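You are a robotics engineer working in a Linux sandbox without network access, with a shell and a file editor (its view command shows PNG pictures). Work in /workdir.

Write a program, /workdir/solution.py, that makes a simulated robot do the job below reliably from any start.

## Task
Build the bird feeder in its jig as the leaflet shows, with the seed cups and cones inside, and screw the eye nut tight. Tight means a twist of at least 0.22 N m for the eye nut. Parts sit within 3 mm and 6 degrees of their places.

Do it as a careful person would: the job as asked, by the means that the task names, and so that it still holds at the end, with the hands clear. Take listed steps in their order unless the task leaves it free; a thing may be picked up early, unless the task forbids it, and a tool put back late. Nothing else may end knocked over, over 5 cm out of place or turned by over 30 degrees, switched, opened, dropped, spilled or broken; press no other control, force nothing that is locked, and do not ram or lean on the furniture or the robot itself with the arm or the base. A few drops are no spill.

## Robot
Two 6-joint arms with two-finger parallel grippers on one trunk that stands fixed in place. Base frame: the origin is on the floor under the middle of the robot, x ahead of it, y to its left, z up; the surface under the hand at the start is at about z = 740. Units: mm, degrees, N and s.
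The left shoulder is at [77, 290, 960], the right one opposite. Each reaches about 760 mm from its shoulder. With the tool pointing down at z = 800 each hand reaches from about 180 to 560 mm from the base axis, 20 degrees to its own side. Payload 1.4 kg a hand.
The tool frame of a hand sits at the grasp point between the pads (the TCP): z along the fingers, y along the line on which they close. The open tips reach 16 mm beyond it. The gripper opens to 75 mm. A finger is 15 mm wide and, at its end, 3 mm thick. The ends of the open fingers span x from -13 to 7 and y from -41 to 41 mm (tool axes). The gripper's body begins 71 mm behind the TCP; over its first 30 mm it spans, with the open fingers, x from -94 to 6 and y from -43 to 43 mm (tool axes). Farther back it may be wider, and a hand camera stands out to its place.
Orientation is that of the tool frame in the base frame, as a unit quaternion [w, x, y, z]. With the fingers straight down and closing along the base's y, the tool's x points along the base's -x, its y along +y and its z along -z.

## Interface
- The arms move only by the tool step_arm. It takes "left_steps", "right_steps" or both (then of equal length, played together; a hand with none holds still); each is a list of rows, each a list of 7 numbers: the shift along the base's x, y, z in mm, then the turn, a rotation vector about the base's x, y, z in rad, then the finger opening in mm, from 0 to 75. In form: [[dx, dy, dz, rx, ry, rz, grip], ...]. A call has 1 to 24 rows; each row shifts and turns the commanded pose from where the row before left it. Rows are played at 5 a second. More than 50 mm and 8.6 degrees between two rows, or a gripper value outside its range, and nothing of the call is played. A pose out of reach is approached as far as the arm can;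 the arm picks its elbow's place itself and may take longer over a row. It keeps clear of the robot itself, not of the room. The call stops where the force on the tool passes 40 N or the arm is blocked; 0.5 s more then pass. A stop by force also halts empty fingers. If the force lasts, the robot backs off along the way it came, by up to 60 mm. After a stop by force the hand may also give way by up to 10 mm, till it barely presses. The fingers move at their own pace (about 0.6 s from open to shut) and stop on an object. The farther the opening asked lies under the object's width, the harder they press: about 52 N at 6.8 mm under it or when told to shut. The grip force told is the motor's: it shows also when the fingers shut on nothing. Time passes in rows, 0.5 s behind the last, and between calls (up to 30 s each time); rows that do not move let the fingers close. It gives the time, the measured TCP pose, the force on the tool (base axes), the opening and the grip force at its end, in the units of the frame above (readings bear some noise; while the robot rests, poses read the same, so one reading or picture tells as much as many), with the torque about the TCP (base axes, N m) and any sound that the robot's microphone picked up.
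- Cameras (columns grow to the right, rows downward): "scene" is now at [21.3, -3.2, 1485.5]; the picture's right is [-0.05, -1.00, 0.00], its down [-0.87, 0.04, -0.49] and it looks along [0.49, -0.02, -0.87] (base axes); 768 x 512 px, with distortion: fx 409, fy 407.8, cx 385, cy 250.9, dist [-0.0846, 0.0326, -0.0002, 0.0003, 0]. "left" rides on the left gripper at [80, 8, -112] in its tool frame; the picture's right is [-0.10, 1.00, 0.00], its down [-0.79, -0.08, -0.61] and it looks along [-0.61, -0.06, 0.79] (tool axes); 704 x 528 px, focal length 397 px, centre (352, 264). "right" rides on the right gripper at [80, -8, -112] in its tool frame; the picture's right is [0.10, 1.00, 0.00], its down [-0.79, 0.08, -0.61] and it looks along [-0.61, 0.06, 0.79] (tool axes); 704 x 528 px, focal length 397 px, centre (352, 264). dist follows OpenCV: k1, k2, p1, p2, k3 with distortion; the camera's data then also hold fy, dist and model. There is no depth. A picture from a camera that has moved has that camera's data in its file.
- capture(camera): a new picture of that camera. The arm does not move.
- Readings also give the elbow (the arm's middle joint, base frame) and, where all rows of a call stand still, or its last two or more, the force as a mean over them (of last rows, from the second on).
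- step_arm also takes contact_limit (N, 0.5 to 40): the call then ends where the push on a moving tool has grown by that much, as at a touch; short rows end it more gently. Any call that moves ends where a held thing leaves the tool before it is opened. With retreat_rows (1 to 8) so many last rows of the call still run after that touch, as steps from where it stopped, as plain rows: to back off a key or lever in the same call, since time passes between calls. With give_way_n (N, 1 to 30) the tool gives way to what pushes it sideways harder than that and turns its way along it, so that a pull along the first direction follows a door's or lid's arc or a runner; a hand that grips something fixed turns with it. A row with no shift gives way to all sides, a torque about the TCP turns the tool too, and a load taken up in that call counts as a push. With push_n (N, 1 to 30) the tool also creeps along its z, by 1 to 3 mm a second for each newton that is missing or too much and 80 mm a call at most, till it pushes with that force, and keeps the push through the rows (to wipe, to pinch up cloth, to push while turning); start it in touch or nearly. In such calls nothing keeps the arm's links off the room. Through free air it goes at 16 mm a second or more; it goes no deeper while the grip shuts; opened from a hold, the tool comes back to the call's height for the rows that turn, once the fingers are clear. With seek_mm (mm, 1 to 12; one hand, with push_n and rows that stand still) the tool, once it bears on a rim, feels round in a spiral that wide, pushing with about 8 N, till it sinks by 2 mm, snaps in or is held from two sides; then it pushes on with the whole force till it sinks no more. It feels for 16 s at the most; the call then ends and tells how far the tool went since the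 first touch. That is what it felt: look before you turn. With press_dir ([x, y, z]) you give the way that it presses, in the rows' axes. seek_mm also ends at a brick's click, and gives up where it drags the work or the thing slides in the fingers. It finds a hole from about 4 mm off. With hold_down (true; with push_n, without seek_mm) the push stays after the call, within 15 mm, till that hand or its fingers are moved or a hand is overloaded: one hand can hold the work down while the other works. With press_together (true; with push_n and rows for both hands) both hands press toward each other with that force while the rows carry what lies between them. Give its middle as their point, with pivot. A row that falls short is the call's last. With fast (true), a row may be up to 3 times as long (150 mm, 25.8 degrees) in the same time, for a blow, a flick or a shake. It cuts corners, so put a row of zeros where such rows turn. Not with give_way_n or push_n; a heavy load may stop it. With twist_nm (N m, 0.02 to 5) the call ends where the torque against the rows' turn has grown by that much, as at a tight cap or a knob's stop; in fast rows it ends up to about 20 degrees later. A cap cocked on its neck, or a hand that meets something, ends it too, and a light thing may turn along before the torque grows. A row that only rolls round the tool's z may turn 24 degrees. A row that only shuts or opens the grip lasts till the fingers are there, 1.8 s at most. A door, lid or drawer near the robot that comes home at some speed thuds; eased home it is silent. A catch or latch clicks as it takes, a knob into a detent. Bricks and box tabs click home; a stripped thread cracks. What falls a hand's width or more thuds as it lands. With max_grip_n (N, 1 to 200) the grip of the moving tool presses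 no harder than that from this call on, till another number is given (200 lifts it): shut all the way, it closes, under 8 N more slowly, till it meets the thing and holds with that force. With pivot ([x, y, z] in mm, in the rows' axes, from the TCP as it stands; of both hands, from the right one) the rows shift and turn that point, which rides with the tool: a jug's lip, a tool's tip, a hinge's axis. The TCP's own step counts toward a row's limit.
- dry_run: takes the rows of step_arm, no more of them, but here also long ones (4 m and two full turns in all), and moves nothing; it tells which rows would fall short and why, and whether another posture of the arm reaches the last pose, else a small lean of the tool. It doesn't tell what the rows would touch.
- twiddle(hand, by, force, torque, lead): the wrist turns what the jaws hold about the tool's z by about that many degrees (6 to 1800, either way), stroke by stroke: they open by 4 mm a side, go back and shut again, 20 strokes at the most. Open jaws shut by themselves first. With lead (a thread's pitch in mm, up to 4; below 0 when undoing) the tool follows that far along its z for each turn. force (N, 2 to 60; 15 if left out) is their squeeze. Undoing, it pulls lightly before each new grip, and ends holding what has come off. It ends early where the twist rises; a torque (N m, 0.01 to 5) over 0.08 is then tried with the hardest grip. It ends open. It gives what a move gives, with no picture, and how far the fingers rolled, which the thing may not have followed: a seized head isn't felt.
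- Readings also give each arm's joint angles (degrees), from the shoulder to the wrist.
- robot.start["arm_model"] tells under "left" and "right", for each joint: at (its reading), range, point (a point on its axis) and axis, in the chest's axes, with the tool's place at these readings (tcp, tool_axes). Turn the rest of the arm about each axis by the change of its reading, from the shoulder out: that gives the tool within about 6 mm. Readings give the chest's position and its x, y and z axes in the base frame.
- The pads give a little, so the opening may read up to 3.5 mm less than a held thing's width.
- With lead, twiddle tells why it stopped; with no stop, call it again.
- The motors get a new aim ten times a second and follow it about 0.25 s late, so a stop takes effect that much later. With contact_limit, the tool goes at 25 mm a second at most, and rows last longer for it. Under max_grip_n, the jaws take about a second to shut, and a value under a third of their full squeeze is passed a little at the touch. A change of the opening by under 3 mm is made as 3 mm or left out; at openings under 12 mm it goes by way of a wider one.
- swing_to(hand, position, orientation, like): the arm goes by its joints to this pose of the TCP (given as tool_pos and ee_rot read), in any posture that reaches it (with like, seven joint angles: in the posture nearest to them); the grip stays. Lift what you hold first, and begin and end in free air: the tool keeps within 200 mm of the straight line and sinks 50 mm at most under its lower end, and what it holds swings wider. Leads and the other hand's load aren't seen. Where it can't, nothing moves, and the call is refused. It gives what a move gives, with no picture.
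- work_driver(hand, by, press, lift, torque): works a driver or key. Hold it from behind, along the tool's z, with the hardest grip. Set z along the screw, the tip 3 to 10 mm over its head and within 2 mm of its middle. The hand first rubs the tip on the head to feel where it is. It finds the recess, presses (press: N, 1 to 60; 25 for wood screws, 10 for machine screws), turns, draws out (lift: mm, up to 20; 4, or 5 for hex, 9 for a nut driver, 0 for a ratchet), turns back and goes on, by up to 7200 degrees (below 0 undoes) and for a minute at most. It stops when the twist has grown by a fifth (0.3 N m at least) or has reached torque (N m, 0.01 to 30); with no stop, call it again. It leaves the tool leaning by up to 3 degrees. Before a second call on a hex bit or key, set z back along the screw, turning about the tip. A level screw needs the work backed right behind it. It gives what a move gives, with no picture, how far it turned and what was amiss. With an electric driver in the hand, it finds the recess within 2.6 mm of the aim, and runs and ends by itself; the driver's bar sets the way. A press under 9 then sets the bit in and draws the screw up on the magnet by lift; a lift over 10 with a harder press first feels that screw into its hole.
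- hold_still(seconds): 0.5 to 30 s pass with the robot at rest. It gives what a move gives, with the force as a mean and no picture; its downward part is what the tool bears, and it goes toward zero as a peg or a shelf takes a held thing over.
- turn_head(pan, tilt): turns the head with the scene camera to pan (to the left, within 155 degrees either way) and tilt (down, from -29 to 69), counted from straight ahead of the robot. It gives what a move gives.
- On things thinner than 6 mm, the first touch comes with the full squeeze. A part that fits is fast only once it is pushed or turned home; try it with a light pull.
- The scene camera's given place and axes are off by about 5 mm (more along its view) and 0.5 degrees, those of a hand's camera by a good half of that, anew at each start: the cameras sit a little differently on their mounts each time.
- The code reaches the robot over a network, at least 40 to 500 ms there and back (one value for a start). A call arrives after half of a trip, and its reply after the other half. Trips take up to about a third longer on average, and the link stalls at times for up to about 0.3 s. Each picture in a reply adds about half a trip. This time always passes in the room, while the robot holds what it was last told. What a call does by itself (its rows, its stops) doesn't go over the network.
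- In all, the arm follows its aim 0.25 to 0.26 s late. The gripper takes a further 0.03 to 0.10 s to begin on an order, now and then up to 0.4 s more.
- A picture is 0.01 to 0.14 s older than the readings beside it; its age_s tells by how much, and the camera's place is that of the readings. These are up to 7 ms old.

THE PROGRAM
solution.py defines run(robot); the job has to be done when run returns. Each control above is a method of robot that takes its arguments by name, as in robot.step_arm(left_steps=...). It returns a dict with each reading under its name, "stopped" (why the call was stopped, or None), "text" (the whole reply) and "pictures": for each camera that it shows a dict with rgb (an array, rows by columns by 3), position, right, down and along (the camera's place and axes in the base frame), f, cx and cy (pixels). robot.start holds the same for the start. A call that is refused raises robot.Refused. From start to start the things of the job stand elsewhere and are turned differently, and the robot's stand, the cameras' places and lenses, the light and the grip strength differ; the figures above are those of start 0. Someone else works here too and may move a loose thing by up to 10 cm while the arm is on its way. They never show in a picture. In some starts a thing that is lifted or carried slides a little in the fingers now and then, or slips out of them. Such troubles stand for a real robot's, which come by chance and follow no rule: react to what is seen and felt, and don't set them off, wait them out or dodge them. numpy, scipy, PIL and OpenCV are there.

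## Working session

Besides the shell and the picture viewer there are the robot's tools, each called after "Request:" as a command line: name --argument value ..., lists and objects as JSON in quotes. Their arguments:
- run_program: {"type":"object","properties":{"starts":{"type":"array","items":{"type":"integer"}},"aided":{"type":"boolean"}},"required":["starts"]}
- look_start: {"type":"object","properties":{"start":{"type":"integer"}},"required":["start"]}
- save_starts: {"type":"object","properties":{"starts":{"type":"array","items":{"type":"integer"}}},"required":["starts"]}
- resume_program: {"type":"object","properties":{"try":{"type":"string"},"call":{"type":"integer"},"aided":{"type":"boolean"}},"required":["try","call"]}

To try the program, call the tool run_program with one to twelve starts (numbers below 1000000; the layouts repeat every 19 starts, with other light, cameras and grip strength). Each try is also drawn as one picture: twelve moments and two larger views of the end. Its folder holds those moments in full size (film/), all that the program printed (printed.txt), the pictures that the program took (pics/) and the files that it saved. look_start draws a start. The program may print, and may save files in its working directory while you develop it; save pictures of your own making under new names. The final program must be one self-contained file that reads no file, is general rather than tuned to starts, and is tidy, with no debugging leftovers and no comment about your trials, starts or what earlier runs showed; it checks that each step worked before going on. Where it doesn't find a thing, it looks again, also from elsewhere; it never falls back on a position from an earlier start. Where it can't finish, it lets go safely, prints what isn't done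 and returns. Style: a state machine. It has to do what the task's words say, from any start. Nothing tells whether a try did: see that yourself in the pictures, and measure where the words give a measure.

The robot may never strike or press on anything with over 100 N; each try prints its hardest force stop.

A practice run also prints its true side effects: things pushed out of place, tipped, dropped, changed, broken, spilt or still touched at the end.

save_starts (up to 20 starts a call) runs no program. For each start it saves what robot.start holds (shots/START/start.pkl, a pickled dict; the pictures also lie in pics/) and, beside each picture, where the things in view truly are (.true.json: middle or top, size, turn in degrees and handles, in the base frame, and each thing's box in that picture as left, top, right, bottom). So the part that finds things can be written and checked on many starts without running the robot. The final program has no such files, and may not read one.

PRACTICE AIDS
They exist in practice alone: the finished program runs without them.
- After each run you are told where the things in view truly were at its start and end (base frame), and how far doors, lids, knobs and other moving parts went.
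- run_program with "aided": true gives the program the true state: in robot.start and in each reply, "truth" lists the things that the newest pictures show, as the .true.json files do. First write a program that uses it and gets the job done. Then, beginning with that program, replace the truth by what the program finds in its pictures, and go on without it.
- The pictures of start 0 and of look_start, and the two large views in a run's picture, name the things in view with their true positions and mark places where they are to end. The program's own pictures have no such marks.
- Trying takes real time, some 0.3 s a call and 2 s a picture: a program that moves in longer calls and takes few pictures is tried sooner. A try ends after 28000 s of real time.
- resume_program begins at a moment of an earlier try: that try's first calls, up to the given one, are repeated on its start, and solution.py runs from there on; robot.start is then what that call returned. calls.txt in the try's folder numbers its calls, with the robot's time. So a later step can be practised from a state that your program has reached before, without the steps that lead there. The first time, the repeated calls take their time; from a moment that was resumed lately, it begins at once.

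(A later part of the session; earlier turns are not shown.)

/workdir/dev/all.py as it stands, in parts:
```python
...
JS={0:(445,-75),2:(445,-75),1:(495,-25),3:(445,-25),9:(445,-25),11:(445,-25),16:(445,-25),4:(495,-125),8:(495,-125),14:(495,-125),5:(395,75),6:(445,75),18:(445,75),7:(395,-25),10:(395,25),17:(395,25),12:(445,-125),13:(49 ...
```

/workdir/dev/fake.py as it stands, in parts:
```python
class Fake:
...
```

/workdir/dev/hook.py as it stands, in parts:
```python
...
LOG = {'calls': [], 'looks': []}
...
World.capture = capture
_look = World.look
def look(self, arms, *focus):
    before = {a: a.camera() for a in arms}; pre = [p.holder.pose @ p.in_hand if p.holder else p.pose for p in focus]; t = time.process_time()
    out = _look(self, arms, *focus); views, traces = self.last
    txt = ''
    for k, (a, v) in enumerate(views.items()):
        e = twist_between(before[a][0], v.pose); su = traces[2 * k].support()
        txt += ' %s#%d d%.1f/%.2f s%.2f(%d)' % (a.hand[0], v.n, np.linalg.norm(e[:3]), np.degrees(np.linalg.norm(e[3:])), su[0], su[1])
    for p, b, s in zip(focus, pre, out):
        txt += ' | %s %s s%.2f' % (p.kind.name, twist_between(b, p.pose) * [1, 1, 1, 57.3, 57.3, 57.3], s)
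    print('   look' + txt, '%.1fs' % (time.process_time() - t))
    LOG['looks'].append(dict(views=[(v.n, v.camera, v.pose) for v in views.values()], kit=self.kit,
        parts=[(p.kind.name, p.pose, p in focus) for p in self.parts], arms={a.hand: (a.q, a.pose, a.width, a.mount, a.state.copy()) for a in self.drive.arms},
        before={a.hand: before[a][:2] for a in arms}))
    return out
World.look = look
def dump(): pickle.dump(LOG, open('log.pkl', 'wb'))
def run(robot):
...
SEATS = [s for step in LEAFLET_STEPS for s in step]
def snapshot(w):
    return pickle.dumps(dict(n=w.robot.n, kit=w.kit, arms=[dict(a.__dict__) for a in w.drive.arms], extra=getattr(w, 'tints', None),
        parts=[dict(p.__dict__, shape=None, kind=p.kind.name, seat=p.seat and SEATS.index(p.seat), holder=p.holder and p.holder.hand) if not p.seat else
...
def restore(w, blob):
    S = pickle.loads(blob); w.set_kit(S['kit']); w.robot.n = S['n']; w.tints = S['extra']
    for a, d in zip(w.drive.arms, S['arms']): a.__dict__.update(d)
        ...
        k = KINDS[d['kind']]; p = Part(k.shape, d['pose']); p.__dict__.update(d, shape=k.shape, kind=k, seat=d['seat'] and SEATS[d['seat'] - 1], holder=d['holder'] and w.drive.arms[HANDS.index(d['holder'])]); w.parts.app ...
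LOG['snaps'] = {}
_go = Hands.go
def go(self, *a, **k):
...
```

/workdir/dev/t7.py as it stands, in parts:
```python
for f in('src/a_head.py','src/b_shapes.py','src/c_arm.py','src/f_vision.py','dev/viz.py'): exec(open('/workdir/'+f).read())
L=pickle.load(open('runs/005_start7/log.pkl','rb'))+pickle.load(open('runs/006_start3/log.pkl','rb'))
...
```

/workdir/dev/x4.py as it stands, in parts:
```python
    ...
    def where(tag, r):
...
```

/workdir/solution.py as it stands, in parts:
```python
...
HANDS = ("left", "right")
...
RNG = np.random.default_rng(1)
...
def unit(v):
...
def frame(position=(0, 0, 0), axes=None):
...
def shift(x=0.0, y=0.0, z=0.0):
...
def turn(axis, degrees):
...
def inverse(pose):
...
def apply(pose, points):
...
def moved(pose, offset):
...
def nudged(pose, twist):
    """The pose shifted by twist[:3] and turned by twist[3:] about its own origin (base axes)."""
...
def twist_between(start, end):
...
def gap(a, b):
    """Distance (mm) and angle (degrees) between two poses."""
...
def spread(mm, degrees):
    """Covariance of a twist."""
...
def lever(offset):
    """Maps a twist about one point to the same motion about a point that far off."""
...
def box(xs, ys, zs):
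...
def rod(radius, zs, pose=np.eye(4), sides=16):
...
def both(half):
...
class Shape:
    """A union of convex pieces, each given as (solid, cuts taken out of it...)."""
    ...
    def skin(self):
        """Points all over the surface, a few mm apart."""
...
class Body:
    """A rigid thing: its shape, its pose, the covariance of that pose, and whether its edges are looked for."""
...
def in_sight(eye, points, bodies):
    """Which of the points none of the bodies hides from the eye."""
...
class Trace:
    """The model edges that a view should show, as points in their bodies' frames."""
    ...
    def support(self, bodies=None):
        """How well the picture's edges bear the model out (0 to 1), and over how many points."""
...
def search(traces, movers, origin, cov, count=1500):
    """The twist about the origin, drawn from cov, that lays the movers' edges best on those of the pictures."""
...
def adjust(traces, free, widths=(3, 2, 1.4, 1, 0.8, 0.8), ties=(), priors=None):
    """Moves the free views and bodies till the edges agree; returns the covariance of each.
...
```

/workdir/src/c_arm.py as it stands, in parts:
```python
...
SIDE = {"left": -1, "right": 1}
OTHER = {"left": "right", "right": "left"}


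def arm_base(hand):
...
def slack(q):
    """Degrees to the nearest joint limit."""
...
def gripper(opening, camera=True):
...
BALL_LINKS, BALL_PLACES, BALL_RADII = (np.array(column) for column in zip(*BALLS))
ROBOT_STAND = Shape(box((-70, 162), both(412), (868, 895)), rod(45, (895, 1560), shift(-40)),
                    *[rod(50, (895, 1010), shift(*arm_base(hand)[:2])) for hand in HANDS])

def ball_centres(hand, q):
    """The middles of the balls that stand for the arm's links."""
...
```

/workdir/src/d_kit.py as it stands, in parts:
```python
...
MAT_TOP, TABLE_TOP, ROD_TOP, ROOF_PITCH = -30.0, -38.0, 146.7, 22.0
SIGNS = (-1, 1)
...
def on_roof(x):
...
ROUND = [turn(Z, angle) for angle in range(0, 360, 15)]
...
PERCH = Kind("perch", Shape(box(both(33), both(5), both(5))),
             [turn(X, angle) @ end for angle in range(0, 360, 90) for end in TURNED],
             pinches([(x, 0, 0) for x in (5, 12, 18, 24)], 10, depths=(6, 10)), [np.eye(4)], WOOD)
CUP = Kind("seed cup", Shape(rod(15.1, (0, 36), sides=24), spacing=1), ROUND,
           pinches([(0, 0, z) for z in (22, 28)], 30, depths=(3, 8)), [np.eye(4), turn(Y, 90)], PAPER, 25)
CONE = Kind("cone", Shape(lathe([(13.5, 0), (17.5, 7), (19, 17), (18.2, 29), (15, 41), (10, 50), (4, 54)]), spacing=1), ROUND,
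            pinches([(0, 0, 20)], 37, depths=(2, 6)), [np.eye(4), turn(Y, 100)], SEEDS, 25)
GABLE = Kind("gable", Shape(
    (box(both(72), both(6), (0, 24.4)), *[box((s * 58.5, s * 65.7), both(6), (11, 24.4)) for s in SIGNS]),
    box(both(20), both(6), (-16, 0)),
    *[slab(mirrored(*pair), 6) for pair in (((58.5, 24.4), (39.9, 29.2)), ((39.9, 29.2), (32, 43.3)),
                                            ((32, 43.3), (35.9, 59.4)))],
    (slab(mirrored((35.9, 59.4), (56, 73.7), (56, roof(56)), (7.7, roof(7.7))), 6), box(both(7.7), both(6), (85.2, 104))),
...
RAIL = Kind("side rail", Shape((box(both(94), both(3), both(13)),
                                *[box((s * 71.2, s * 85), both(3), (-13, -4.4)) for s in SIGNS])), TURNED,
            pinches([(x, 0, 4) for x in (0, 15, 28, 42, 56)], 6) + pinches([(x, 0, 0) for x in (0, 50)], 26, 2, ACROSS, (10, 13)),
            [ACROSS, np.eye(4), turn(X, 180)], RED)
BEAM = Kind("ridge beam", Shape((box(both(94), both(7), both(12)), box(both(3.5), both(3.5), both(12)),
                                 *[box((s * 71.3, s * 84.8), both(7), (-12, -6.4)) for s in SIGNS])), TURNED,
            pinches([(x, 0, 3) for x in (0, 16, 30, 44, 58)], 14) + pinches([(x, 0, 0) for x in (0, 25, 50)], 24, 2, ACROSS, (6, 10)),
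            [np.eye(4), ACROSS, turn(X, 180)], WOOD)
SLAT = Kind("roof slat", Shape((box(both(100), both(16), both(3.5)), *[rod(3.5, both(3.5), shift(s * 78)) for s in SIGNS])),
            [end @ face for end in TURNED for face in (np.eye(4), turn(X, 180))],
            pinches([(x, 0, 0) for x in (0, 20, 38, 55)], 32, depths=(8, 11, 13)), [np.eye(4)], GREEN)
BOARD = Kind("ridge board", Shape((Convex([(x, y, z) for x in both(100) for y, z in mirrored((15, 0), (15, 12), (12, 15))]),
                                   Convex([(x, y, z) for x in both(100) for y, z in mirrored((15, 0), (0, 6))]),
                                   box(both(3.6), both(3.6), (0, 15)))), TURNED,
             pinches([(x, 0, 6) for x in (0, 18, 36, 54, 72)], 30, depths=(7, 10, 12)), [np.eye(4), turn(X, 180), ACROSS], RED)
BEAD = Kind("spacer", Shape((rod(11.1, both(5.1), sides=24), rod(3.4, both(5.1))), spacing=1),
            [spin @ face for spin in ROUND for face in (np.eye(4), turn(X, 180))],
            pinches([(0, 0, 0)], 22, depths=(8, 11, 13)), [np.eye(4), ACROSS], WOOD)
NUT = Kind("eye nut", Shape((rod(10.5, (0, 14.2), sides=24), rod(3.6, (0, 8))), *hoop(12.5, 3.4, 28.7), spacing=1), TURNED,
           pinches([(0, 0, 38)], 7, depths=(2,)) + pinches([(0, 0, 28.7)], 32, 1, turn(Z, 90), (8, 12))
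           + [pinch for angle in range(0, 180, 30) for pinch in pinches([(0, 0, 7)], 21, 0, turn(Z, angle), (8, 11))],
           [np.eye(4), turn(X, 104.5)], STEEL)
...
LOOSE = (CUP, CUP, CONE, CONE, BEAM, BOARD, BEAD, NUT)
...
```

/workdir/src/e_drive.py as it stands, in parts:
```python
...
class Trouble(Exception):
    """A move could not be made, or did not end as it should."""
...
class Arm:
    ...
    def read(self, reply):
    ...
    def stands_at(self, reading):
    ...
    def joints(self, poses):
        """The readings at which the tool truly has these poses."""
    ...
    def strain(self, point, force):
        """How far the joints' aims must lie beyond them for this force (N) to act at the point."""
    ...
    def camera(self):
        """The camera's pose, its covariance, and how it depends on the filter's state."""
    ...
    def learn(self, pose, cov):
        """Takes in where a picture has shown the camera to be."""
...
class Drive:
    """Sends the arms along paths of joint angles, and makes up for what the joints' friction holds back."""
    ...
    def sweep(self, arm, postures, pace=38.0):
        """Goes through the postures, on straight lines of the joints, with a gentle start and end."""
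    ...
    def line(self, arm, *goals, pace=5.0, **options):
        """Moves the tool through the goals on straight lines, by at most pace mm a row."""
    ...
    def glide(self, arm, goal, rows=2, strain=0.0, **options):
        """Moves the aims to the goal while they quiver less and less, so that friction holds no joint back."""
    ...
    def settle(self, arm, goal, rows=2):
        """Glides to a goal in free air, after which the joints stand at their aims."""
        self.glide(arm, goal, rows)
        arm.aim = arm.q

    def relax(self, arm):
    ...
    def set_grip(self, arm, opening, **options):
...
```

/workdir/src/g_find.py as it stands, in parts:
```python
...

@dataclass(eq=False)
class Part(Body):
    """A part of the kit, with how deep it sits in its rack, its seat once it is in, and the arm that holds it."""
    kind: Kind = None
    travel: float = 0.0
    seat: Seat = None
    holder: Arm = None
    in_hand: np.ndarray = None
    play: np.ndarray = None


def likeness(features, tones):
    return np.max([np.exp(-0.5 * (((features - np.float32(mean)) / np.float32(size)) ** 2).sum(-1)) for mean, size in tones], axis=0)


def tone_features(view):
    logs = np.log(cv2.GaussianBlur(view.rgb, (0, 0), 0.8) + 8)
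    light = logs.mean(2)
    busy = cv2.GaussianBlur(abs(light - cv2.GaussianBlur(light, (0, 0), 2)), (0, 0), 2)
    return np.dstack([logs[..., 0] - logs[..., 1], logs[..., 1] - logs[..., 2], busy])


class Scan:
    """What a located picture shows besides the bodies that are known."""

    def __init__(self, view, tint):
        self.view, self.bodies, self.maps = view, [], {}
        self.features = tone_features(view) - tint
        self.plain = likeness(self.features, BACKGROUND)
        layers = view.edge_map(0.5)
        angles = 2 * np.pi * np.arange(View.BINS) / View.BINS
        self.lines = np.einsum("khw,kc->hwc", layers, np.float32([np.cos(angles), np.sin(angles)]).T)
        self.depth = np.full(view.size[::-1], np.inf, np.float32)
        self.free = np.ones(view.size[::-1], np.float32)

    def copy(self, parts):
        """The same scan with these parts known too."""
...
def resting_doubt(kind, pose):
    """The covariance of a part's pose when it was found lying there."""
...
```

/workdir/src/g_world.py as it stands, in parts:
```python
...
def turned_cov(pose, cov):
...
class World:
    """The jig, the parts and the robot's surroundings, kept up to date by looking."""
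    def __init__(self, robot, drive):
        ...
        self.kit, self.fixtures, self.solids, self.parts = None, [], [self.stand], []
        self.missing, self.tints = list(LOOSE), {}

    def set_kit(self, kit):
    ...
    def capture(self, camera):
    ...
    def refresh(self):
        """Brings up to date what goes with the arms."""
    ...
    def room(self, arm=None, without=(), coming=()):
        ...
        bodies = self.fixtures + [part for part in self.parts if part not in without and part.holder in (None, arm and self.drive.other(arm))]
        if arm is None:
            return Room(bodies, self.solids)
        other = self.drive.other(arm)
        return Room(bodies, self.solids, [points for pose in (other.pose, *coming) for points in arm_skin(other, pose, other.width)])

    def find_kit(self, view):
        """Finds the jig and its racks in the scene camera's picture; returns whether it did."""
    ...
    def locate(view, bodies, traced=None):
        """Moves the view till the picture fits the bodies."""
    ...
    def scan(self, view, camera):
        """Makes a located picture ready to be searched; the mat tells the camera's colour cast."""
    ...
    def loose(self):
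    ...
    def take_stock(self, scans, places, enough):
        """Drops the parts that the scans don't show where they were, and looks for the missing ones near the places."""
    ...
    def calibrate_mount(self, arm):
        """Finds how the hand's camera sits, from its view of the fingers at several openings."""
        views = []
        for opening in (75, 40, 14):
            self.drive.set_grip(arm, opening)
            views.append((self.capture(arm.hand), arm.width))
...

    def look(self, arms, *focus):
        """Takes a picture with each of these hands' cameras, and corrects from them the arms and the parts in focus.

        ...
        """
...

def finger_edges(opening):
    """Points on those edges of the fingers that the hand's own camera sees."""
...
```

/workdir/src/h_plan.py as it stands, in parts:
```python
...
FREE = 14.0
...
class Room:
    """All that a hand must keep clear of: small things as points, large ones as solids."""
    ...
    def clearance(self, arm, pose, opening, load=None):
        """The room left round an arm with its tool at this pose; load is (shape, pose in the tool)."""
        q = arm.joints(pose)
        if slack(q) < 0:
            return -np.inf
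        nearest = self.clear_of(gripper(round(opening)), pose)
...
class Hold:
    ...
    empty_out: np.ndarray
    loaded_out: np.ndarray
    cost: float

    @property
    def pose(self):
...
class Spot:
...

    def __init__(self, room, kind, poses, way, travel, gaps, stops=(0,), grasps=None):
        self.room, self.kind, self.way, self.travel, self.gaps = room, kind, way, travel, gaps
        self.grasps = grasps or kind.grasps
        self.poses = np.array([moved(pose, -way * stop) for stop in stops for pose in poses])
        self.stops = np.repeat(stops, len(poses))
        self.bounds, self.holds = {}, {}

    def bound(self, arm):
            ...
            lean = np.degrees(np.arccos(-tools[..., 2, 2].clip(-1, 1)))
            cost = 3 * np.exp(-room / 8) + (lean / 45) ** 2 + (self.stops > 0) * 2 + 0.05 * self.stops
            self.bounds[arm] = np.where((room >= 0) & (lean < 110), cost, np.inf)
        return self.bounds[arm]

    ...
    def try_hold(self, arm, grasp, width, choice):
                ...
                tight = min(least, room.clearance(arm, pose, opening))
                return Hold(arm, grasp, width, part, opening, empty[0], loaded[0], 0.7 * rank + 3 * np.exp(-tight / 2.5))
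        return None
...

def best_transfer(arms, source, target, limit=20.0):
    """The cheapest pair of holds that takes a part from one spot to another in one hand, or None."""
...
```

Request:
run_program --starts '[41,45]'

```text
start 41: the program ran to its end; ended at 255 s after 66 calls; force stops 0; side effects: none; picture: runs/018_start41/film.png
truly, at the start (base frame, mm): feeder gable middle [485.0, -175.0, 811.0], turned 0.0 degrees; feeder gable middle [485.0, -225.0, 811.0], turned 0.0 degrees; side rail middle [485.0, -280.0, 771.0], turned 0.0 degrees; side rail middle [485.0, -330.0, 771.0], turned 0.0 degrees; ridge beam middle [465.0, -425.0, 760.0], turned 162.0 degrees; roof slat middle [485.0, 117.0, 759.0], turned 0.0 degrees; roof slat middle [485.0, 177.0, 759.0], turned 0.0 degrees; roof slat middle [485.0, 237.0, 759.0], turned 0.0 degrees; roof slat middle [485.0, 297.0, 759.0], turned 0.0 degrees; ridge board middle [518.0, 428.0, 753.0], turned 89.0 degrees; perch middle [317.0, 117.0, 761.0], turned -90.0 degrees; perch middle [317.0, 159.0, 761.0], turned -90.0 degrees; perch middle [317.0, 201.0, 761.0], turned -90.0 degrees; perch middle [317.0, 243.0, 761.0], turned -90.0 degrees; seed cup middle [444.0, 458.0, 760.0], turned 61.0 degrees; seeded cone middle [354.0, -159.0, 775.0], turned 61.0 degrees
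truly, at the end (base frame, mm): feeder gable middle [485.0, -175.0, 811.0], turned 0.0 degrees; feeder gable middle [485.0, -225.0, 811.0], turned 0.0 degrees; side rail middle [485.0, -280.0, 771.0], turned 0.0 degrees; side rail middle [485.0, -330.0, 771.0], turned 0.0 degrees; ridge beam middle [465.0, -425.0, 760.0], turned 162.0 degrees; roof slat middle [485.0, 117.0, 759.0], turned 0.0 degrees; roof slat middle [485.0, 177.0, 759.0], turned 0.0 degrees; roof slat middle [485.0, 237.0, 759.0], turned 0.0 degrees; roof slat middle [485.0, 297.0, 759.0], turned 0.0 degrees; ridge board middle [518.0, 428.0, 753.0], turned 89.0 degrees; perch middle [317.0, 117.0, 761.0], turned -90.0 degrees; perch middle [317.0, 159.0, 761.0], turned -90.0 degrees; perch middle [317.0, 201.0, 761.0], turned -90.0 degrees; perch middle [317.0, 243.0, 761.0], turned -90.0 degrees; seed cup middle [444.0, 458.0, 760.0], turned 61.0 degrees; seeded cone middle [354.0, -159.0, 775.0], turned 61.0 degrees
line mean [-0.98  0.49 -0.76  0.05  0.18  0.05] sd [0.71 0.7  0.62 0.16 0.14 0.13]
settle mean [-0.11  0.24 -0.46  0.06  0.05  0.01] sd [0.71 0.52 0.51 0.09 0.13 0.12]
again mean [ 0.27 -0.23  0.12  0.04  0.02 -0.07] sd [0.67 0.32 0.4  0.08 0.12 0.08]
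down mean [-0.24  0.14 -0.15  0.02  0.01  0.07] sd [0.37 0.43 0.41 0.08 0.06 0.1 ]
line mean [-1.13  1.05 -1.6   0.19  0.27  0.16] sd [0.75 1.18 1.25 0.12 0.2  0.13]
settle mean [ 0.09 -0.55  0.02 -0.07 -0.06 -0.04] sd [0.77 0.34 0.73 0.12 0.14 0.05]
again mean [-0.11 -0.14  0.24  0.01 -0.02  0.  ] sd [0.21 0.36 0.59 0.13 0.13 0.1 ]
down mean [-0.12  0.2   0.47 -0.04  0.    0.03] sd [0.48 0.3  0.6  0.09 0.1  0.1 ]

start 45: the program ran to its end; ended at 245 s after 66 calls; force stops 0; side effects: none; picture: runs/018_start45/film.png
truly, at the start (base frame, mm): feeder gable middle [435.0, -175.0, 811.0], turned 0.0 degrees; feeder gable middle [435.0, -225.0, 811.0], turned 0.0 degrees; side rail middle [435.0, -280.0, 771.0], turned 0.0 degrees; side rail middle [435.0, -330.0, 771.0], turned 0.0 degrees; ridge beam middle [415.0, -430.0, 760.0], turned -28.0 degrees; roof slat middle [435.0, 117.0, 759.0], turned 0.0 degrees; roof slat middle [435.0, 177.0, 759.0], turned 0.0 degrees; roof slat middle [435.0, 237.0, 759.0], turned 0.0 degrees; roof slat middle [435.0, 297.0, 759.0], turned 0.0 degrees; ridge board middle [332.0, 449.0, 748.0], turned -178.0 degrees; perch middle [267.0, 117.0, 761.0], turned -90.0 degrees; perch middle [267.0, 159.0, 761.0], turned -90.0 degrees; perch middle [267.0, 201.0, 761.0], turned -90.0 degrees; perch middle [267.0, 243.0, 761.0], turned -90.0 degrees; seed cup middle [189.0, 348.0, 760.0], turned 17.0 degrees; seeded cone middle [207.0, -416.0, 775.0], turned 2.0 degrees
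truly, at the end (base frame, mm): feeder gable middle [435.0, -175.0, 811.0], turned 0.0 degrees; feeder gable middle [435.0, -225.0, 811.0], turned 0.0 degrees; side rail middle [435.0, -280.0, 771.0], turned 0.0 degrees; side rail middle [435.0, -330.0, 771.0], turned 0.0 degrees; ridge beam middle [415.0, -430.0, 760.0], turned -28.0 degrees; roof slat middle [435.0, 117.0, 759.0], turned 0.0 degrees; roof slat middle [435.0, 177.0, 759.0], turned 0.0 degrees; roof slat middle [435.0, 237.0, 759.0], turned 0.0 degrees; roof slat middle [435.0, 297.0, 759.0], turned 0.0 degrees; ridge board middle [332.0, 449.0, 748.0], turned -178.0 degrees; perch middle [267.0, 117.0, 761.0], turned -90.0 degrees; perch middle [267.0, 159.0, 761.0], turned -90.0 degrees; perch middle [267.0, 201.0, 761.0], turned -90.0 degrees; perch middle [267.0, 243.0, 761.0], turned -90.0 degrees; seed cup middle [189.0, 348.0, 760.0], turned 17.0 degrees; seeded cone middle [207.0, -416.0, 775.0], turned 2.0 degrees
line mean [-0.65  0.19 -1.07  0.07  0.19  0.04] sd [1.01 0.44 0.54 0.14 0.11 0.17]
settle mean [-0.04  0.05 -0.28  0.04  0.05  0.01] sd [0.35 0.54 0.63 0.09 0.09 0.12]
again mean [ 0.07 -0.1  -0.03  0.02  0.   -0.04] sd [0.72 0.38 0.75 0.13 0.13 0.13]
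down mean [ 0.39  0.04  0.32 -0.01 -0.01  0.09] sd [0.56 0.3  0.7  0.11 0.1  0.09]
line mean [-1.7   0.75 -2.11  0.18  0.33 -0.06] sd [0.61 0.57 1.68 0.23 0.24 0.12]
settle mean [ 0.29 -0.51  0.03 -0.05 -0.11 -0.06] sd [0.56 0.65 1.14 0.13 0.19 0.12]
again mean [ 0.49 -0.3   0.81 -0.07 -0.12  0.07] sd [0.89 0.54 1.16 0.1  0.17 0.16]
down mean [-0.43  0.31  0.14  0.05  0.07  0.05] sd [0.93 0.62 1.1  0.15 0.22 0.07]
```

```bash
cd /workdir; python3 - <<'E'
import re
s=open('src/e_drive.py').read()
s=s.replace('''        self.glide(arm, goal, rows)
        arm.aim = arm.q
''','''        self.glide(arm, goal, rows)
        arm.aim = 0.65 * arm.q + 0.35 * arm.aim
''')
open('src/e_drive.py','w').write(s)

s=open('src/d_kit.py').read()
s=s[:s.index('@dataclass(eq=False)\nclass Seat:')]+'''@dataclass(eq=False)
class Seat:
    """A part's place in the feeder, and the way it goes in.

    The gates are the distances short of home at which something has to enter; the nose is the point that enters first,
    or the middle of two that lie the reach to either side. It may be let go at one of the stops, rolled by one of the rolls.
    """
    kind: Kind
    pose: np.ndarray
    way: np.ndarray
    gates: tuple
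    nose: tuple
    reach: float = 0.0
    stops: tuple = (0,)
    rolls: tuple = (0,)

    @property
    def travel(self):
        return self.gates[0]


ALONG = turn(Z, 90)
LEAFLET_STEPS = (
    [Seat(PERCH, shift(s * 81, t * 45, -10), -s * X, (22,), (-s * 33, 0, 0)) for s in (1, -1) for t in SIGNS],
    [Seat(CUP, shift(s * 32, 0, -15), -Z, (15,), (0, 0, 0), stops=(0, 7)) for s in (1, -1)],
    [Seat(CONE, shift(0, s * 45), -Z, (15.7,), (0, 0, 0)) for s in SIGNS],
    [Seat(GABLE, shift(0, s * 78), -Z, (16,), (0, 0, -16), 20) for s in (1, -1)],
    [Seat(RAIL, shift(s * 62.1, 0, 15.4) @ ALONG, -Z, (13.4,), (0, 0, -4.4), 78, (0, 4)) for s in (1, -1)],
    [Seat(BEAM, shift(0, 0, 91.6) @ ALONG, -Z, (67.1, 24.3, 5.6), (0, 0, -12), 78, (0, 15))],
    [Seat(SLAT, on_roof(x) @ shift(z=3.5) @ ALONG, -on_roof(x)[:3, 2], (9.1,), (0, 0, -3.5), 78, (0, 3, 5),
          (0, 5, 9, 13) if x > 0 else (0,)) for x in (50, 19.4, -19.4, -50)],
    [Seat(BOARD, shift(0, 0, 108.5) @ ALONG, -Z, (32.2,), (0, 0, 6), stops=(0, 8))],
    [Seat(BEAD, shift(0, 0, 128.5), -Z, (23.2,), (0, 0, -5.1), stops=(0, 6, 12))],
    [Seat(NUT, shift(0, 0, ROD_TOP - 2), -Z, (2,), (0, 0, 0))])
'''
open('src/d_kit.py','w').write(s)

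s=open('src/h_plan.py').read()
s=s.replace("if slack(q) < 0:\n            return -np.inf","if slack(q) < -1.5:\n            return -np.inf")
s=s.replace('''    loaded_out: np.ndarray
    cost: float
''','''    loaded_out: np.ndarray
    stop: float
    cost: float
''')
s=s.replace('''    def __init__(self, room, kind, poses, way, travel, gaps, stops=(0,), grasps=None):
        self.room, self.kind, self.way, self.travel, self.gaps = room, kind, way, travel, gaps
        self.grasps = grasps or kind.grasps
        self.poses = np.array([moved(pose, -way * stop) for stop in stops for pose in poses])
        self.stops = np.repeat(stops, len(poses))
''','''    def __init__(self, room, kind, poses, way=-Z, travel=0.0, gaps=(9, 6, 4), stops=(0,), costs=0.0, grasps=None):
        self.room, self.kind, self.way, self.travel, self.gaps = room, kind, way, travel, gaps
        self.grasps = grasps or kind.grasps
        self.poses = np.array([moved(pose, -way * stop) @ twin for stop in stops for pose in poses for twin in kind.twins])
        self.stops = np.repeat(stops, len(poses) * len(kind.twins))
        self.costs = np.repeat(np.tile(np.ones(len(poses)) * costs, len(stops)), len(kind.twins)) + (self.stops > 0) + 0.2 * self.stops
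''')
s=s.replace('''            cost = 3 * np.exp(-room / 8) + (lean / 45) ** 2 + (self.stops > 0) * 2 + 0.05 * self.stops
            self.bounds[arm] = np.where((room >= 0) & (lean < 110), cost, np.inf)
''','''            cost = 2 * np.exp(-room.clip(-2) / 8) + 3 * np.exp(-room.clip(-2) / 2) + (lean / 45) ** 2 + self.costs
            self.bounds[arm] = np.where((room >= -1) & (lean < 110), cost, np.inf)
''')
s=s.replace("loaded[0], 0.7 * rank + 3 * np.exp(-tight / 2.5))","loaded[0], self.stops[choice],\n                            0.7 * rank + 6 * np.exp(-tight / 2.5))")
s=s.replace("limit=20.0","limit=30.0")
open('src/h_plan.py','w').write(s)

s=open('src/g_world.py').read()
old=s[s.index('    def look(self'):s.index('def finger_edges')]
new='''    def look(self, arms, part=None):
        """Takes a picture with each of these hands' cameras, and corrects from them the arms and the part.

        Returns how well the pictures bear the part out.
        """
        views = {arm: self.capture(arm.hand) for arm in arms}
        for arm, view in views.items():
            arm.stands_at(view.told @ inverse(arm.told_mount))
        bodies, priors, ties, adrift = self.bodies(), {}, [], []
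        landmarks = [body for body in bodies if body.traced and body is not part]
        for arm, view in views.items():
            view.pose, view.cov, _ = arm.camera()
            priors[view] = view.pose
            trace = Trace(view, bodies, landmarks)
            if len(trace.owner) > 60:
                view.pose = nudged(view.pose, -search([trace], landmarks, view.pose[:3, 3], 1.5 * view.cov, 600))
                adjust([Trace(view, bodies, landmarks)], [view], (2, 1.4, 1), priors=priors)
            else:
                adrift.append(view)
        focus = [part] if part else []
        if part:
            main = views[part.holder or arms[0]]
            if part.holder:
                part.pose = main.pose @ inverse(part.holder.mount) @ part.in_hand
                part.cov = turned_cov(part.holder.pose, part.play)
            elif main in adrift:
                carry = lever(part.pose[:3, 3] - main.pose[:3, 3])
                part.cov = part.cov + carry @ main.cov @ carry.T
            priors[part] = self.match(part, [view for view in views.values() if view is main or view not in adrift], bodies)
            if part.holder:
                ties.append((main, part, inverse(main.pose) @ priors[part], part.cov))
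                part.cov = None
            for view in set(adrift) - {main}:
                view.pose = nudged(view.pose, -search([Trace(view, bodies, focus, 2)], focus, view.pose[:3, 3], 3 * view.cov))
        for widths in ((2, 1.4, 1), (1.2, 1, 0.8, 0.8)):
            traces = [Trace(view, bodies, traced, pitch) for view in views.values() for traced, pitch in ((landmarks, 4), (focus, 2))]
            covs = adjust(traces, [*views.values(), *focus], widths, ties, priors)
        for arm, view in views.items():
            arm.learn(view.pose, covs[view])
        self.views = views
        if part:
            part.cov = covs[part] + spread(0.5, 0.5)
            if part.holder:
                part.in_hand = part.holder.mount @ inverse(main.pose) @ part.pose
            return borne_out(traces, part)
        return None

    @staticmethod
    def match(part, views, bodies):
        """Brings the part onto its edges, searching more widely if they are not where it should be.

        Returns the pose from which it is then expected not to stray.
        """
        expected, doubt, fits = part.pose, part.cov, []
        for widening in (1, 3, 6):
            part.pose, part.cov = expected, doubt * widening ** 2
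            part.pose = nudged(expected, search([Trace(view, bodies, [part], 2) for view in views], [part], expected[:3, 3], part.cov))
            traces = [Trace(view, bodies, [part], 2) for view in views]
            adjust(traces, [part], (2, 1.4, 1, 1), priors={part: expected})
            fits.append((borne_out(traces, part) - 0.02 * widening, part.pose, expected if widening == 1 else part.pose))
            if fits[-1][0] > 0.62:
                break
        _, part.pose, expected = max(fits, key=lambda fit: fit[0])
        part.cov = doubt
        return expected


def borne_out(traces, part):
    shares, counts = np.array([trace.support([part]) for trace in traces]).T
    return shares @ counts / max(counts.sum(), 20)


'''
s=s.replace(old,new)
s=s.replace('''        self.missing, self.tints = list(LOOSE), {}
''','''        self.missing, self.tints, self.views = list(LOOSE), {}, {}
''')
s=s.replace('''        if arm is None:
            return Room(bodies, self.solids)
        other = self.drive.other(arm)
        return Room(bodies, self.solids,''','''        solids = [Body(ROUND_STAND, solid.pose) if solid is self.stand else solid for solid in self.solids]
        if arm is None:
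            return Room(bodies, solids)
        other = self.drive.other(arm)
        return Room(bodies, solids,''')
s=s.replace('''        for opening in (75, 40, 14):
            self.drive.set_grip(arm, opening)''','''        for opening in (75, 40, AJAR):
            self.drive.set_grip(arm, opening)''')
open('src/g_world.py','w').write(s)

s=open('src/c_arm.py').read()
old=s[s.index('ROBOT_STAND = '):s.index('def ball_centres')]
s=s.replace(old,'''ROBOT_STAND, ROUND_STAND = (
    Shape(box((-70, 162 + pad), both(412 + pad), (868 - pad, 895 + pad)), rod(45 + pad, (895, 1560), shift(-40)),
          *[rod(50 + pad, (895, 1010), shift(*arm_base(hand)[:2])) for hand in HANDS]) for pad in (0, 12))


''')
s=s.replace('''OTHER = {"left": "right", "right": "left"}
''','''AJAR = 14
''')
open('src/c_arm.py','w').write(s)

s=open('dev/hook.py').read()
old=s[s.index('_look = World.look'):s.index('def dump()')]
s=s.replace(old,'''_look = World.look
VERBOSE = True
def look(self, arms, part=None):
    before = {a: a.camera() for a in arms}; pre = part and (part.holder.pose @ part.in_hand if part.holder else part.pose); t = time.process_time()
    out = _look(self, arms, part); views = self.views
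    txt = ''
    for k, (a, v) in enumerate(views.items()):
        e = twist_between(before[a][0], v.pose)
        txt += ' %s#%d d%.1f/%.1f' % (a.hand[0], v.n, np.linalg.norm(e[:3]), np.degrees(np.linalg.norm(e[3:])))
    if part: txt += ' | %s s%.2f' % (np.round(twist_between(pre, part.pose) * [1, 1, 1, 57.3, 57.3, 57.3], 1), out)
    if VERBOSE: print('      look' + txt)
    LOG['looks'].append(dict(views=[(v.n, v.camera, v.pose) for v in views.values()], kit=self.kit,
        parts=[(p.kind.name, p.pose, p is part) for p in self.parts], arms={a.hand: (a.q, a.pose, a.width, a.mount, a.state.copy()) for a in self.drive.arms},
        before={a.hand: before[a][:2] for a in arms}))
    return out
World.look = look
''')
s=s[:s.index("LOG['snaps'] = {}")]
s=s.replace("def snapshot(w):","LOG['snaps'] = {}\ndef snapshot(w):").replace("extra=getattr(w, 'tints', None)","extra=w.tints, missing=[k.name for k in w.missing]").replace("w.tints = S['extra']","w.tints = S['extra']; w.missing = [KINDS[k] for k in S['missing']]")
open('dev/hook.py','w').write(s)
E
cat > src/i_hands.py <<'E'


# ---------------------------------------------------------------- the hands' moves

SEEN = 0.4


def axes_along(way):
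    first = unit(np.cross(Y, way))
    return np.array([first, np.cross(way, first), way]).T


class Hands:
    """Moves that keep clear of what the world holds."""

    def __init__(self, drive, world):
        self.drive, self.world = drive, world
        self.exits = {arm: [] for arm in drive.arms}

    def held(self, arm):
        return next((part for part in self.world.parts if part.holder is arm), None)

    def load(self, arm):
        part = self.held(arm)
        return part and (part.shape, part.in_hand)

    def try_go(self, arm, pose):
        room, load, goal = self.world.room(arm), self.load(arm), arm.joints(pose)
        if room.clearance(arm, pose, arm.width, load) < 2:
            return False
        postures = route(room, arm, goal, arm.width, load)
        if postures is not None:
            self.drive.sweep(arm, postures)
        return postures is not None

    def park(self, arm):
        pose = frame((280, -450 * SIDE[arm.hand], 1010), np.diag([-1.0, 1.0, -1.0]))
        return gap(arm.pose, pose)[0] < 20 or self.try_go(arm, pose)

    def go(self, arm, pose, *coming):
        """Brings the tool to the pose; the other arm makes room for that and for the poses that are to come."""
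        other = self.drive.other(arm)
        crowded = Room([], [], arm_skin(other, other.pose, other.width))
        if min(crowded.clearance(arm, goal, 75, self.load(arm)) for goal in (pose, *coming)) < FREE or not self.try_go(arm, pose):
            self.park(other)
            if not self.try_go(arm, pose):
                raise Trouble("no way was found for the arm")

    def watch(self, arm, points, side, ignore=(), coming=(), **span):
        """Puts the hand where its camera sees most of the points, best along the side; returns whether it is there."""
        target = points.mean(0)
        poses = np.vstack([viewpoints(arm, target, **span), arm.pose[None]])
        cameras, q = poses @ arm.mount, arm.joints(poses)
        sight = target - cameras[:, :3, 3]
        bound = (1.5 * (1 - abs(unit(sight) @ side)) ** 2 + np.linalg.norm(sight, axis=1) / 200 + np.exp(-slack(q) / 8)
                 + np.linalg.norm(q - arm.q, axis=1) / 300 + RNG.random(len(q)) * 0.1)
        bound[-1] -= 0.4
        room = self.world.room(arm, coming=coming)
        hiders = [body for body in self.world.bodies()[:-2] if body not in ignore]
        other = self.drive.other(arm)
        hiders.append(Body(gripper(round(other.width)), coming[-1] if coming else other.pose))
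        costs = np.full(len(poses), np.inf)
        for k in np.argsort(bound):
            if bound[k] > costs.min() or np.isfinite(costs).sum() > 60:
                break
            if room.clearance(arm, poses[k], arm.width) >= FREE:
                local = apply(inverse(cameras[k]), points)
                seen = in_sight(cameras[k, :3, 3], points, hiders + [Body(gripper(round(arm.width), False), poses[k])])
                seen &= (abs(local[:, :2]) < local[:, 2:] * (0.85, 0.63)).all(1)
                costs[k] = bound[k] - 2 * np.log(seen.mean() + 1e-3)
        return any(k == len(poses) - 1 or self.try_go(arm, poses[k]) for k in np.argsort(costs)[:3] if costs[k] < 9)

    def see(self, arms, part):
        if self.world.look(arms, part) < SEEN:
            raise Trouble(f"the {part.kind.name} is not seen where it should be")

    def leave(self, arm):
        """Goes back out of a tight place the way that was noted for it."""
        exits, self.exits[arm] = self.exits[arm], []
        if exits:
            self.drive.line(arm, *exits, pace=7)

    def grasp(self, part, hold):
        """Brings the open fingers round the part and shuts them."""
        drive, arm, planned = self.drive, hold.arm, part.pose
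        grasp, back = inverse(planned) @ hold.pose, hold.empty_out[:3, 3] - hold.pose[:3, 3]
        eyes = [arm, part.holder] if part.holder else [arm]
        self.go(arm, hold.empty_out, hold.pose)
        drive.set_grip(arm, hold.opening)
        if not part.holder:
            part.cov = part.cov + (spread(1, 0.5) if part.traced else resting_doubt(part.kind, part.pose))
        self.see(eyes, part)
        goal = part.pose @ grasp
        mm, degrees = gap(goal, hold.pose)
        if mm > 3 or degrees > 3:
            room = self.world.room(None, [part])
            if mm > 15 or degrees > 15 or min(room.clearance(arm, moved(goal, back * k / 4), hold.opening) for k in range(5)) < 0.5:
                return False
        self.exits[arm] = [moved(goal, back)]
        drive.line(arm, moved(goal, back), moved(goal, unit(back) * 6), contact_limit=15)
        self.see(eyes, part)
        drive.glide(arm, part.pose @ grasp, 4)
        drive.relax(arm)
        offset = lever(-inverse(grasp)[:3, 3]) @ twist_between(inverse(grasp), inverse(arm.pose) @ part.pose)
        drive.set_grip(arm, 0, max_grip_n=part.kind.squeeze)
        note("shut", offset * [1, 1, 1, 57, 57, 57], arm.width, hold.width, arm.force)
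        if not -4.5 < arm.width - hold.width < 3:
            raise Trouble(f"the fingers missed the {part.kind.name}")
        part.holder, part.width, part.traced = arm, arm.width, False
        part.in_hand = nudged(np.eye(4), offset * (1, 0, 1, 0, 1, 0)) @ inverse(grasp)
        part.play = lever(part.in_hand[:3, 3]) @ spread((2, 0.5, 2), (1.2, 3, 1.2)) @ lever(part.in_hand[:3, 3]).T
        return True

    def lift(self, part, hold, way=-Z):
        arm = part.holder
        self.exits[arm] = [moved(arm.pose, -way * (part.travel + 4)), moved(arm.pose, hold.loaded_out[:3, 3] - hold.pose[:3, 3])]
        part.travel = 0.0
        self.leave(arm)
        self.see([arm], part)

    def let_go(self, part, hold):
        """Opens the fingers round a part that rests, and draws the hand back."""
        arm = hold.arm
        self.drive.relax(arm)
        self.world.refresh()
        if part.holder is arm:
            part.holder, part.cov = None, spread(1.5, 1.5)
        self.exits[arm] = [moved(arm.pose, hold.empty_out[:3, 3] - hold.pose[:3, 3])]
        self.drive.set_grip(arm, hold.opening)
        self.leave(arm)

    def bring(self, part, spot, watched):
        """Carries a held part to just before a spot; returns the hold there and the arms whose cameras see it."""
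        arm = part.holder
        other = self.drive.other(arm)
        for _ in range(3):
            planned = part.in_hand
            place = spot([inverse(planned)[None], [part.width + 1], np.zeros(1)])
            plan = best_transfer([arm], place, place, 60)
            if not plan:
                break
            hold, eyes = plan[2], [arm]
            self.go(arm, hold.loaded_out, hold.pose)
            before = moved(hold.part, -place.way * (place.travel - hold.stop + 3))
            side = unit(np.cross(place.way, (arm.pose @ arm.mount)[:3, 3] - before[:3, 3]))
            if watched and self.watch(other, apply(before, part.shape.skin[::5]), side, [part], (hold.pose, before @ hold.grasp)):
                eyes.append(other)
            self.see(eyes, part)
            mm, degrees = gap(inverse(planned), inverse(part.in_hand))
            if mm < 4 and degrees < 4:
                return hold, eyes
        raise Trouble(f"the {part.kind.name} can't be put in place as it is held")

    def set_down(self, part, spot):
        arm = part.holder
        hold, eyes = self.bring(part, spot, False)
        self.exits[arm] = [arm.pose]
        self.drive.line(arm, moved(hold.part, 4 * Z) @ inverse(part.in_hand), contact_limit=15)
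        self.see(eyes, part)
        self.drive.glide(arm, moved(hold.part, -1.5 * Z) @ inverse(part.in_hand), 5)
        self.let_go(part, hold)
        self.see(eyes, part)
        self.drive.set_grip(arm, AJAR)


class Fitting:
    """Leads a held part into its seat."""

    def __init__(self, hands, part, seat, hold, eyes):
        self.hands, self.drive, self.world = hands, hands.drive, hands.world
        self.part, self.seat, self.hold, self.eyes, self.arm = part, seat, hold, eyes, hold.arm
        self.way = self.world.kit[:3, :3] @ seat.way
        self.home = moved(hold.part, self.way * hold.stop)
        self.nose = apply(self.world.kit @ seat.pose, np.array(seat.nose, float))
        self.feet = self.nose + np.outer(SIGNS, (self.world.kit @ seat.pose)[:3, 0]) * seat.reach

    def tool(self, short, offset=np.zeros(6)):
        """The tool's pose with the part that far short of home, and off by a twist about its nose."""
        pose = nudged(self.home, lever(self.home[:3, 3] - self.nose) @ offset)
        return moved(pose, -self.way * short) @ inverse(self.part.in_hand)

    def errors(self):
        """For the two feet, how far they are from home: across the way twice, and along it."""
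        self.world.refresh()
        return (apply(self.part.pose @ inverse(self.home), self.feet) - self.feet) @ axes_along(self.way)

    def short(self):
        return -self.errors()[:, 2].min()

    def tell(self, tag):
        e = self.errors()
        note(tag, (e[0] if not self.seat.reach else e.ravel()), 'tilt', axes_along(self.way).T @ twist_between(self.home, self.part.pose)[3:] * 57.3, 'F', self.arm.force)

    def enter(self, gate):
        """Gets the part past a gate; where it meets the rim instead, it is lifted and tried a little aside."""
        depth = max(gate - 5, self.hold.stop - 1)
        for attempt in range(14):
            aside = RNG.standard_normal(3) * min(0.25 * attempt, 1.4)
            offset = np.r_[axes_along(self.way)[:, :2] @ aside[:2], self.way * aside[2] / max(1.5 * self.seat.reach, 50)]
            for _ in range(2 if attempt or gate < self.seat.travel else 1):
                self.drive.settle(self.arm, self.tool(gate + 2.5, offset), int(abs(self.short() - gate - 2.5) / 3) + 2)
                if gap(self.arm.pose, self.tool(gate + 2.5, offset))[0] < 1.5:
                    break
            self.hands.see(self.eyes, self.part)
            self.tell("hover")
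            if gap(self.arm.pose, self.tool(gate + 2.5, offset))[0] > 1.5:
                self.drive.settle(self.arm, self.tool(gate + 2.5, offset))
                self.tell("hover")
            self.drive.glide(self.arm, self.tool(depth, offset), 8)
            self.tell("down ")
            if self.short() < gate - 1.5:
                self.hands.see(self.eyes, self.part)
                self.tell("seen ")
                if self.short() < gate - 2.2:
                    return
        raise Trouble(f"the {self.part.kind.name} did not go in")

    def advance(self, goal):
        """Leads the part on till it is that far short of home, pushing the harder the less it moves."""
        push = 0.0
        for _ in range(20):
            short = self.short()
            if short < goal + 0.7 or push > 20:
                break
            step = min(short - goal + 1, 2 if push else 12)
            self.drive.glide(self.arm, self.tool(short - step), int(step / 2) + 2,
                             self.arm.strain(self.nose - self.way * short, self.way * push))
            self.tell("push %.0f" % push)
            if short - self.short() < 0.5 * min(step, short - goal):
                push += 3 + push / 4
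        if push:
            self.drive.glide(self.arm, self.tool(self.short()))
            self.tell("eased")

    def run(self):
        arm, seat = self.arm, self.seat
        self.hands.exits[arm] = [self.tool(seat.travel + 5), arm.pose]
        self.drive.line(arm, self.tool(seat.travel + 5), contact_limit=15)
        for gate in seat.gates:
            if gate > self.hold.stop:
                if gate < seat.travel:
                    self.advance(gate + 4)
                self.enter(gate)
        self.advance(self.hold.stop)
E
cat > src/j_build.py <<'E'


# ---------------------------------------------------------------- the job

def survey_pose(target):
    x = 0.5 * target[0] + 110
    tilt = np.degrees(np.arctan2(target[0] - x + 95, 380)) - 20
    return shift(x, target[1], 980) @ turn(Y, 180 - tilt)


class Builder:
    """The state machine; each state does one thing and returns the next state."""

    PATIENCE = 30

    def __init__(self, robot):
        self.robot = robot
        self.drive = Drive(robot)
        self.world = World(robot, self.drive)
        self.hands = Hands(self.drive, self.world)
        self.troubles = 0
        self.seat = self.part = self.hold = self.after = self.target = self.eyes = None
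        self.skipped = []

    def run(self, state=None):
        state = state or self.wake
        while state:
            try:
                state = state()
            except Trouble as trouble:
                print(f"Trouble: {trouble}.")
                self.troubles += 1
                state = self.recover if self.troubles < self.PATIENCE else None

    # ---- finding things

    def wake(self):
        for arm in self.drive.arms:
            self.hands.park(arm)
        if not self.world.find_kit(self.world.capture("scene")):
            print("The jig was not found.")
            return None
        for arm in self.drive.arms:
            self.world.calibrate_mount(arm)
        return self.survey

    def survey(self):
        """Looks over the whole table, and more closely where a missing part may be."""
        world, hands = self.world, self.hands
        for arm in self.drive.arms:
            hands.park(arm)
        view = world.capture("scene")
        view.cov = spread(8, 1.5)
        world.locate(view, world.bodies())
        scans = [world.scan(view, "scene")]
        for arm, x in itertools.product(self.drive.arms, (-110, 100)):
            if not hands.held(arm) and hands.try_go(arm, survey_pose(apply(world.kit, np.array([x, -SIDE[arm.hand] * 280, 0])))):
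                world.look([arm])
                scans.append(world.scan(world.views[arm], arm.hand))
        places = apply(world.kit, np.array(list(itertools.product(range(-215, 155, 5), range(-560, 560, 5), [MAT_TOP + 15]))))
        world.take_stock(scans, places, 1.5)
        note("survey", [(p.kind.name, round(p.score, 1), (inverse(world.kit) @ p.pose)[:3, 3].round(), round(np.degrees(np.arccos(p.pose[2, 2].clip(-1, 1))))) for p in world.loose() if not p.traced], "missing", [k.name for k in world.missing])
        return self.choose

    # ---- planning

    def source(self, part, without=()):
        return Spot(self.world.room(None, [part, *without]), part.kind, [part.pose], travel=part.travel)

    def seat_spot(self, part, seat, without=(), grasps=None):
        pose, nose = self.world.kit @ seat.pose, shift(*seat.nose)
        poses = [pose @ nose @ turn(X, -roll) @ inverse(nose) for roll in seat.rolls]
        if seat.kind is NUT:
            poses = [pose @ spin for spin in ROUND[:12]]
        return Spot(self.world.room(None, [part, *without]), seat.kind, poses, self.world.kit[:3, :3] @ seat.way, seat.travel,
                    (4, 2), seat.stops, 0.3 * np.array(seat.rolls), grasps)

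    def choose(self):
        """Picks the next seat of the leaflet, and the part and hold that suit it best."""
        world = self.world
        taken = [part.seat for part in world.parts] + self.skipped
        self.seat = seat = next((seat for step in LEAFLET_STEPS for seat in step if seat not in taken), None)
        if seat is None:
            return None
        plans = [(plan, part) for part in world.loose() if part.kind is seat.kind
                 for plan in [best_transfer(self.drive.arms, self.source(part), self.seat_spot(part, seat))] if plan]
        if not plans:
            note("NO PLAN", seat.kind.name, seat.pose[:3, 3])
            self.skipped.append(seat)
            return self.choose
        (cost, self.hold, put), self.part = min(plans, key=lambda option: option[0][0])
        note("==", seat.kind.name, seat.pose[:3, 3], "call", self.robot.n, "cost %.1f" % cost, self.hold.arm.hand, "grasp", self.hold.grasp[:3, 3],
             "z", self.hold.pose[:3, 2], put.pose[:3, 2], "stop", put.stop, "slack %.0f" % slack(put.arm.joints(put.pose)))
        self.after = self.fit
        return self.take

    # ---- doing

    def take(self):
        if not self.hands.grasp(self.part, self.hold):
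            self.drive.set_grip(self.hold.arm, AJAR)
            return self.choose
        self.hands.lift(self.part, self.hold)
        return self.after

    def fit(self):
        part, seat = self.part, self.seat
        self.hold, self.eyes = self.hands.bring(part, lambda grasps: self.seat_spot(part, seat, grasps=grasps), True)
        fitting = Fitting(self.hands, part, seat, self.hold, self.eyes)
        fitting.run()
        self.hands.let_go(part, self.hold)
        self.world.look(self.eyes, part)
        self.drive.set_grip(self.hold.arm, AJAR)
        fitting.home = min((self.world.kit @ seat.pose @ twin for twin in part.kind.twins), key=lambda pose: gap(pose, part.pose)[1])
        fitting.tell("END  ")
        part.seat, part.pose, part.traced = seat, fitting.home, part.kind is not CONE
        return self.choose

    def recover(self):
        self.skipped.append(self.seat)
        for arm in self.drive.arms:
            part = self.hands.held(arm)
            self.hands.leave(arm)
            if part:
                note("STILL HOLDING")
                return None
            self.drive.set_grip(arm, AJAR)
        return self.choose
E
cat > dev/x8.py <<'E'
def note(*a): print('   ' + ' '.join(str(np.round(x, 1)) if isinstance(x, (np.ndarray, float)) else str(x) for x in a))
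_choose = Builder.choose
def choose(self):
    LOG['snaps'][self.robot.n] = snapshot(self.world); return _choose(self)
Builder.choose = choose
def main(robot):
    b = Builder(robot)
    b.skipped = SEATS[8 + 2:]
    b.run()
E
sed -i 's/^    play: np.ndarray = None$/    play: np.ndarray = None\n    width: float = 0.0/' src/g_find.py
dev/mk.sh src/*.py dev/hook.py dev/x8.py; python3 -m pyflakes solution.py | head
cat > dev/p2.py <<'E'
# offline plan check over the whole job: python3 dev/p2.py "[0,1]"
exec(open('/workdir/dev/all.py').read()); exec(open('/workdir/dev/fake.py').read())
def note(*a): print('   ' + ' '.join(str(np.round(x, 1)) if isinstance(x, (np.ndarray, float)) else str(x) for x in a))
KINDS = {k.name: k for k in (PERCH, CUP, CONE, GABLE, RAIL, BEAM, SLAT, BOARD, BEAD, NUT)}
F={**pickle.load(open('pics/z.pkl','rb')),**pickle.load(open('pics/y.pkl','rb'))}
def setup(n):
    r=Fake(n); r.start['pictures']=r.start.get('pictures') or {}; b=Builder(r); w=b.world; w.set_kit(shift(*JS[n%19],778)); w.missing=[]
    for name,p in F[n%19+19]:
        k=KINDS[name]; w.parts.append(Part(k.shape,w.kit@p,spread(1,1),False,k))
    return b
if __name__=='__main__':
  for n in eval(sys.argv[1]):
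    b=setup(n); w=b.world; print('=====',n,JS[n%19])
    while True:
        t=time.time(); st=b.choose()
        if st is None: break
        b.part.seat=b.seat; b.part.pose=w.kit@b.seat.pose; print('      %.1fs'%(time.time()-t),end='')
E
cp pics/z.pkl dev/found_a.pkl; cp pics/y.pkl dev/found_b.pkl; sed -i "s#pics/z.pkl#dev/found_a.pkl#; s#pics/y.pkl#dev/found_b.pkl#" dev/p2.py
OMP_NUM_THREADS=1 python3 dev/p2.py "[13]" 2>&1 | cut -c1-200
```

```text
ok
===== 13 (495, 25)
   NO PLAN perch [ 81. -45. -10.]
Traceback (most recent call last):
  File "/workdir/dev/p2.py", line 17, in <module>
    b.part.seat=b.seat; b.part.pose=w.kit@b.seat.pose; print('      %.1fs'%(time.time()-t),end='')
    ^^^^^^^^^^^
AttributeError: 'NoneType' object has no attribute 'seat' and no __dict__ for setting new attributes
python3.13: No module named pyflakes
```

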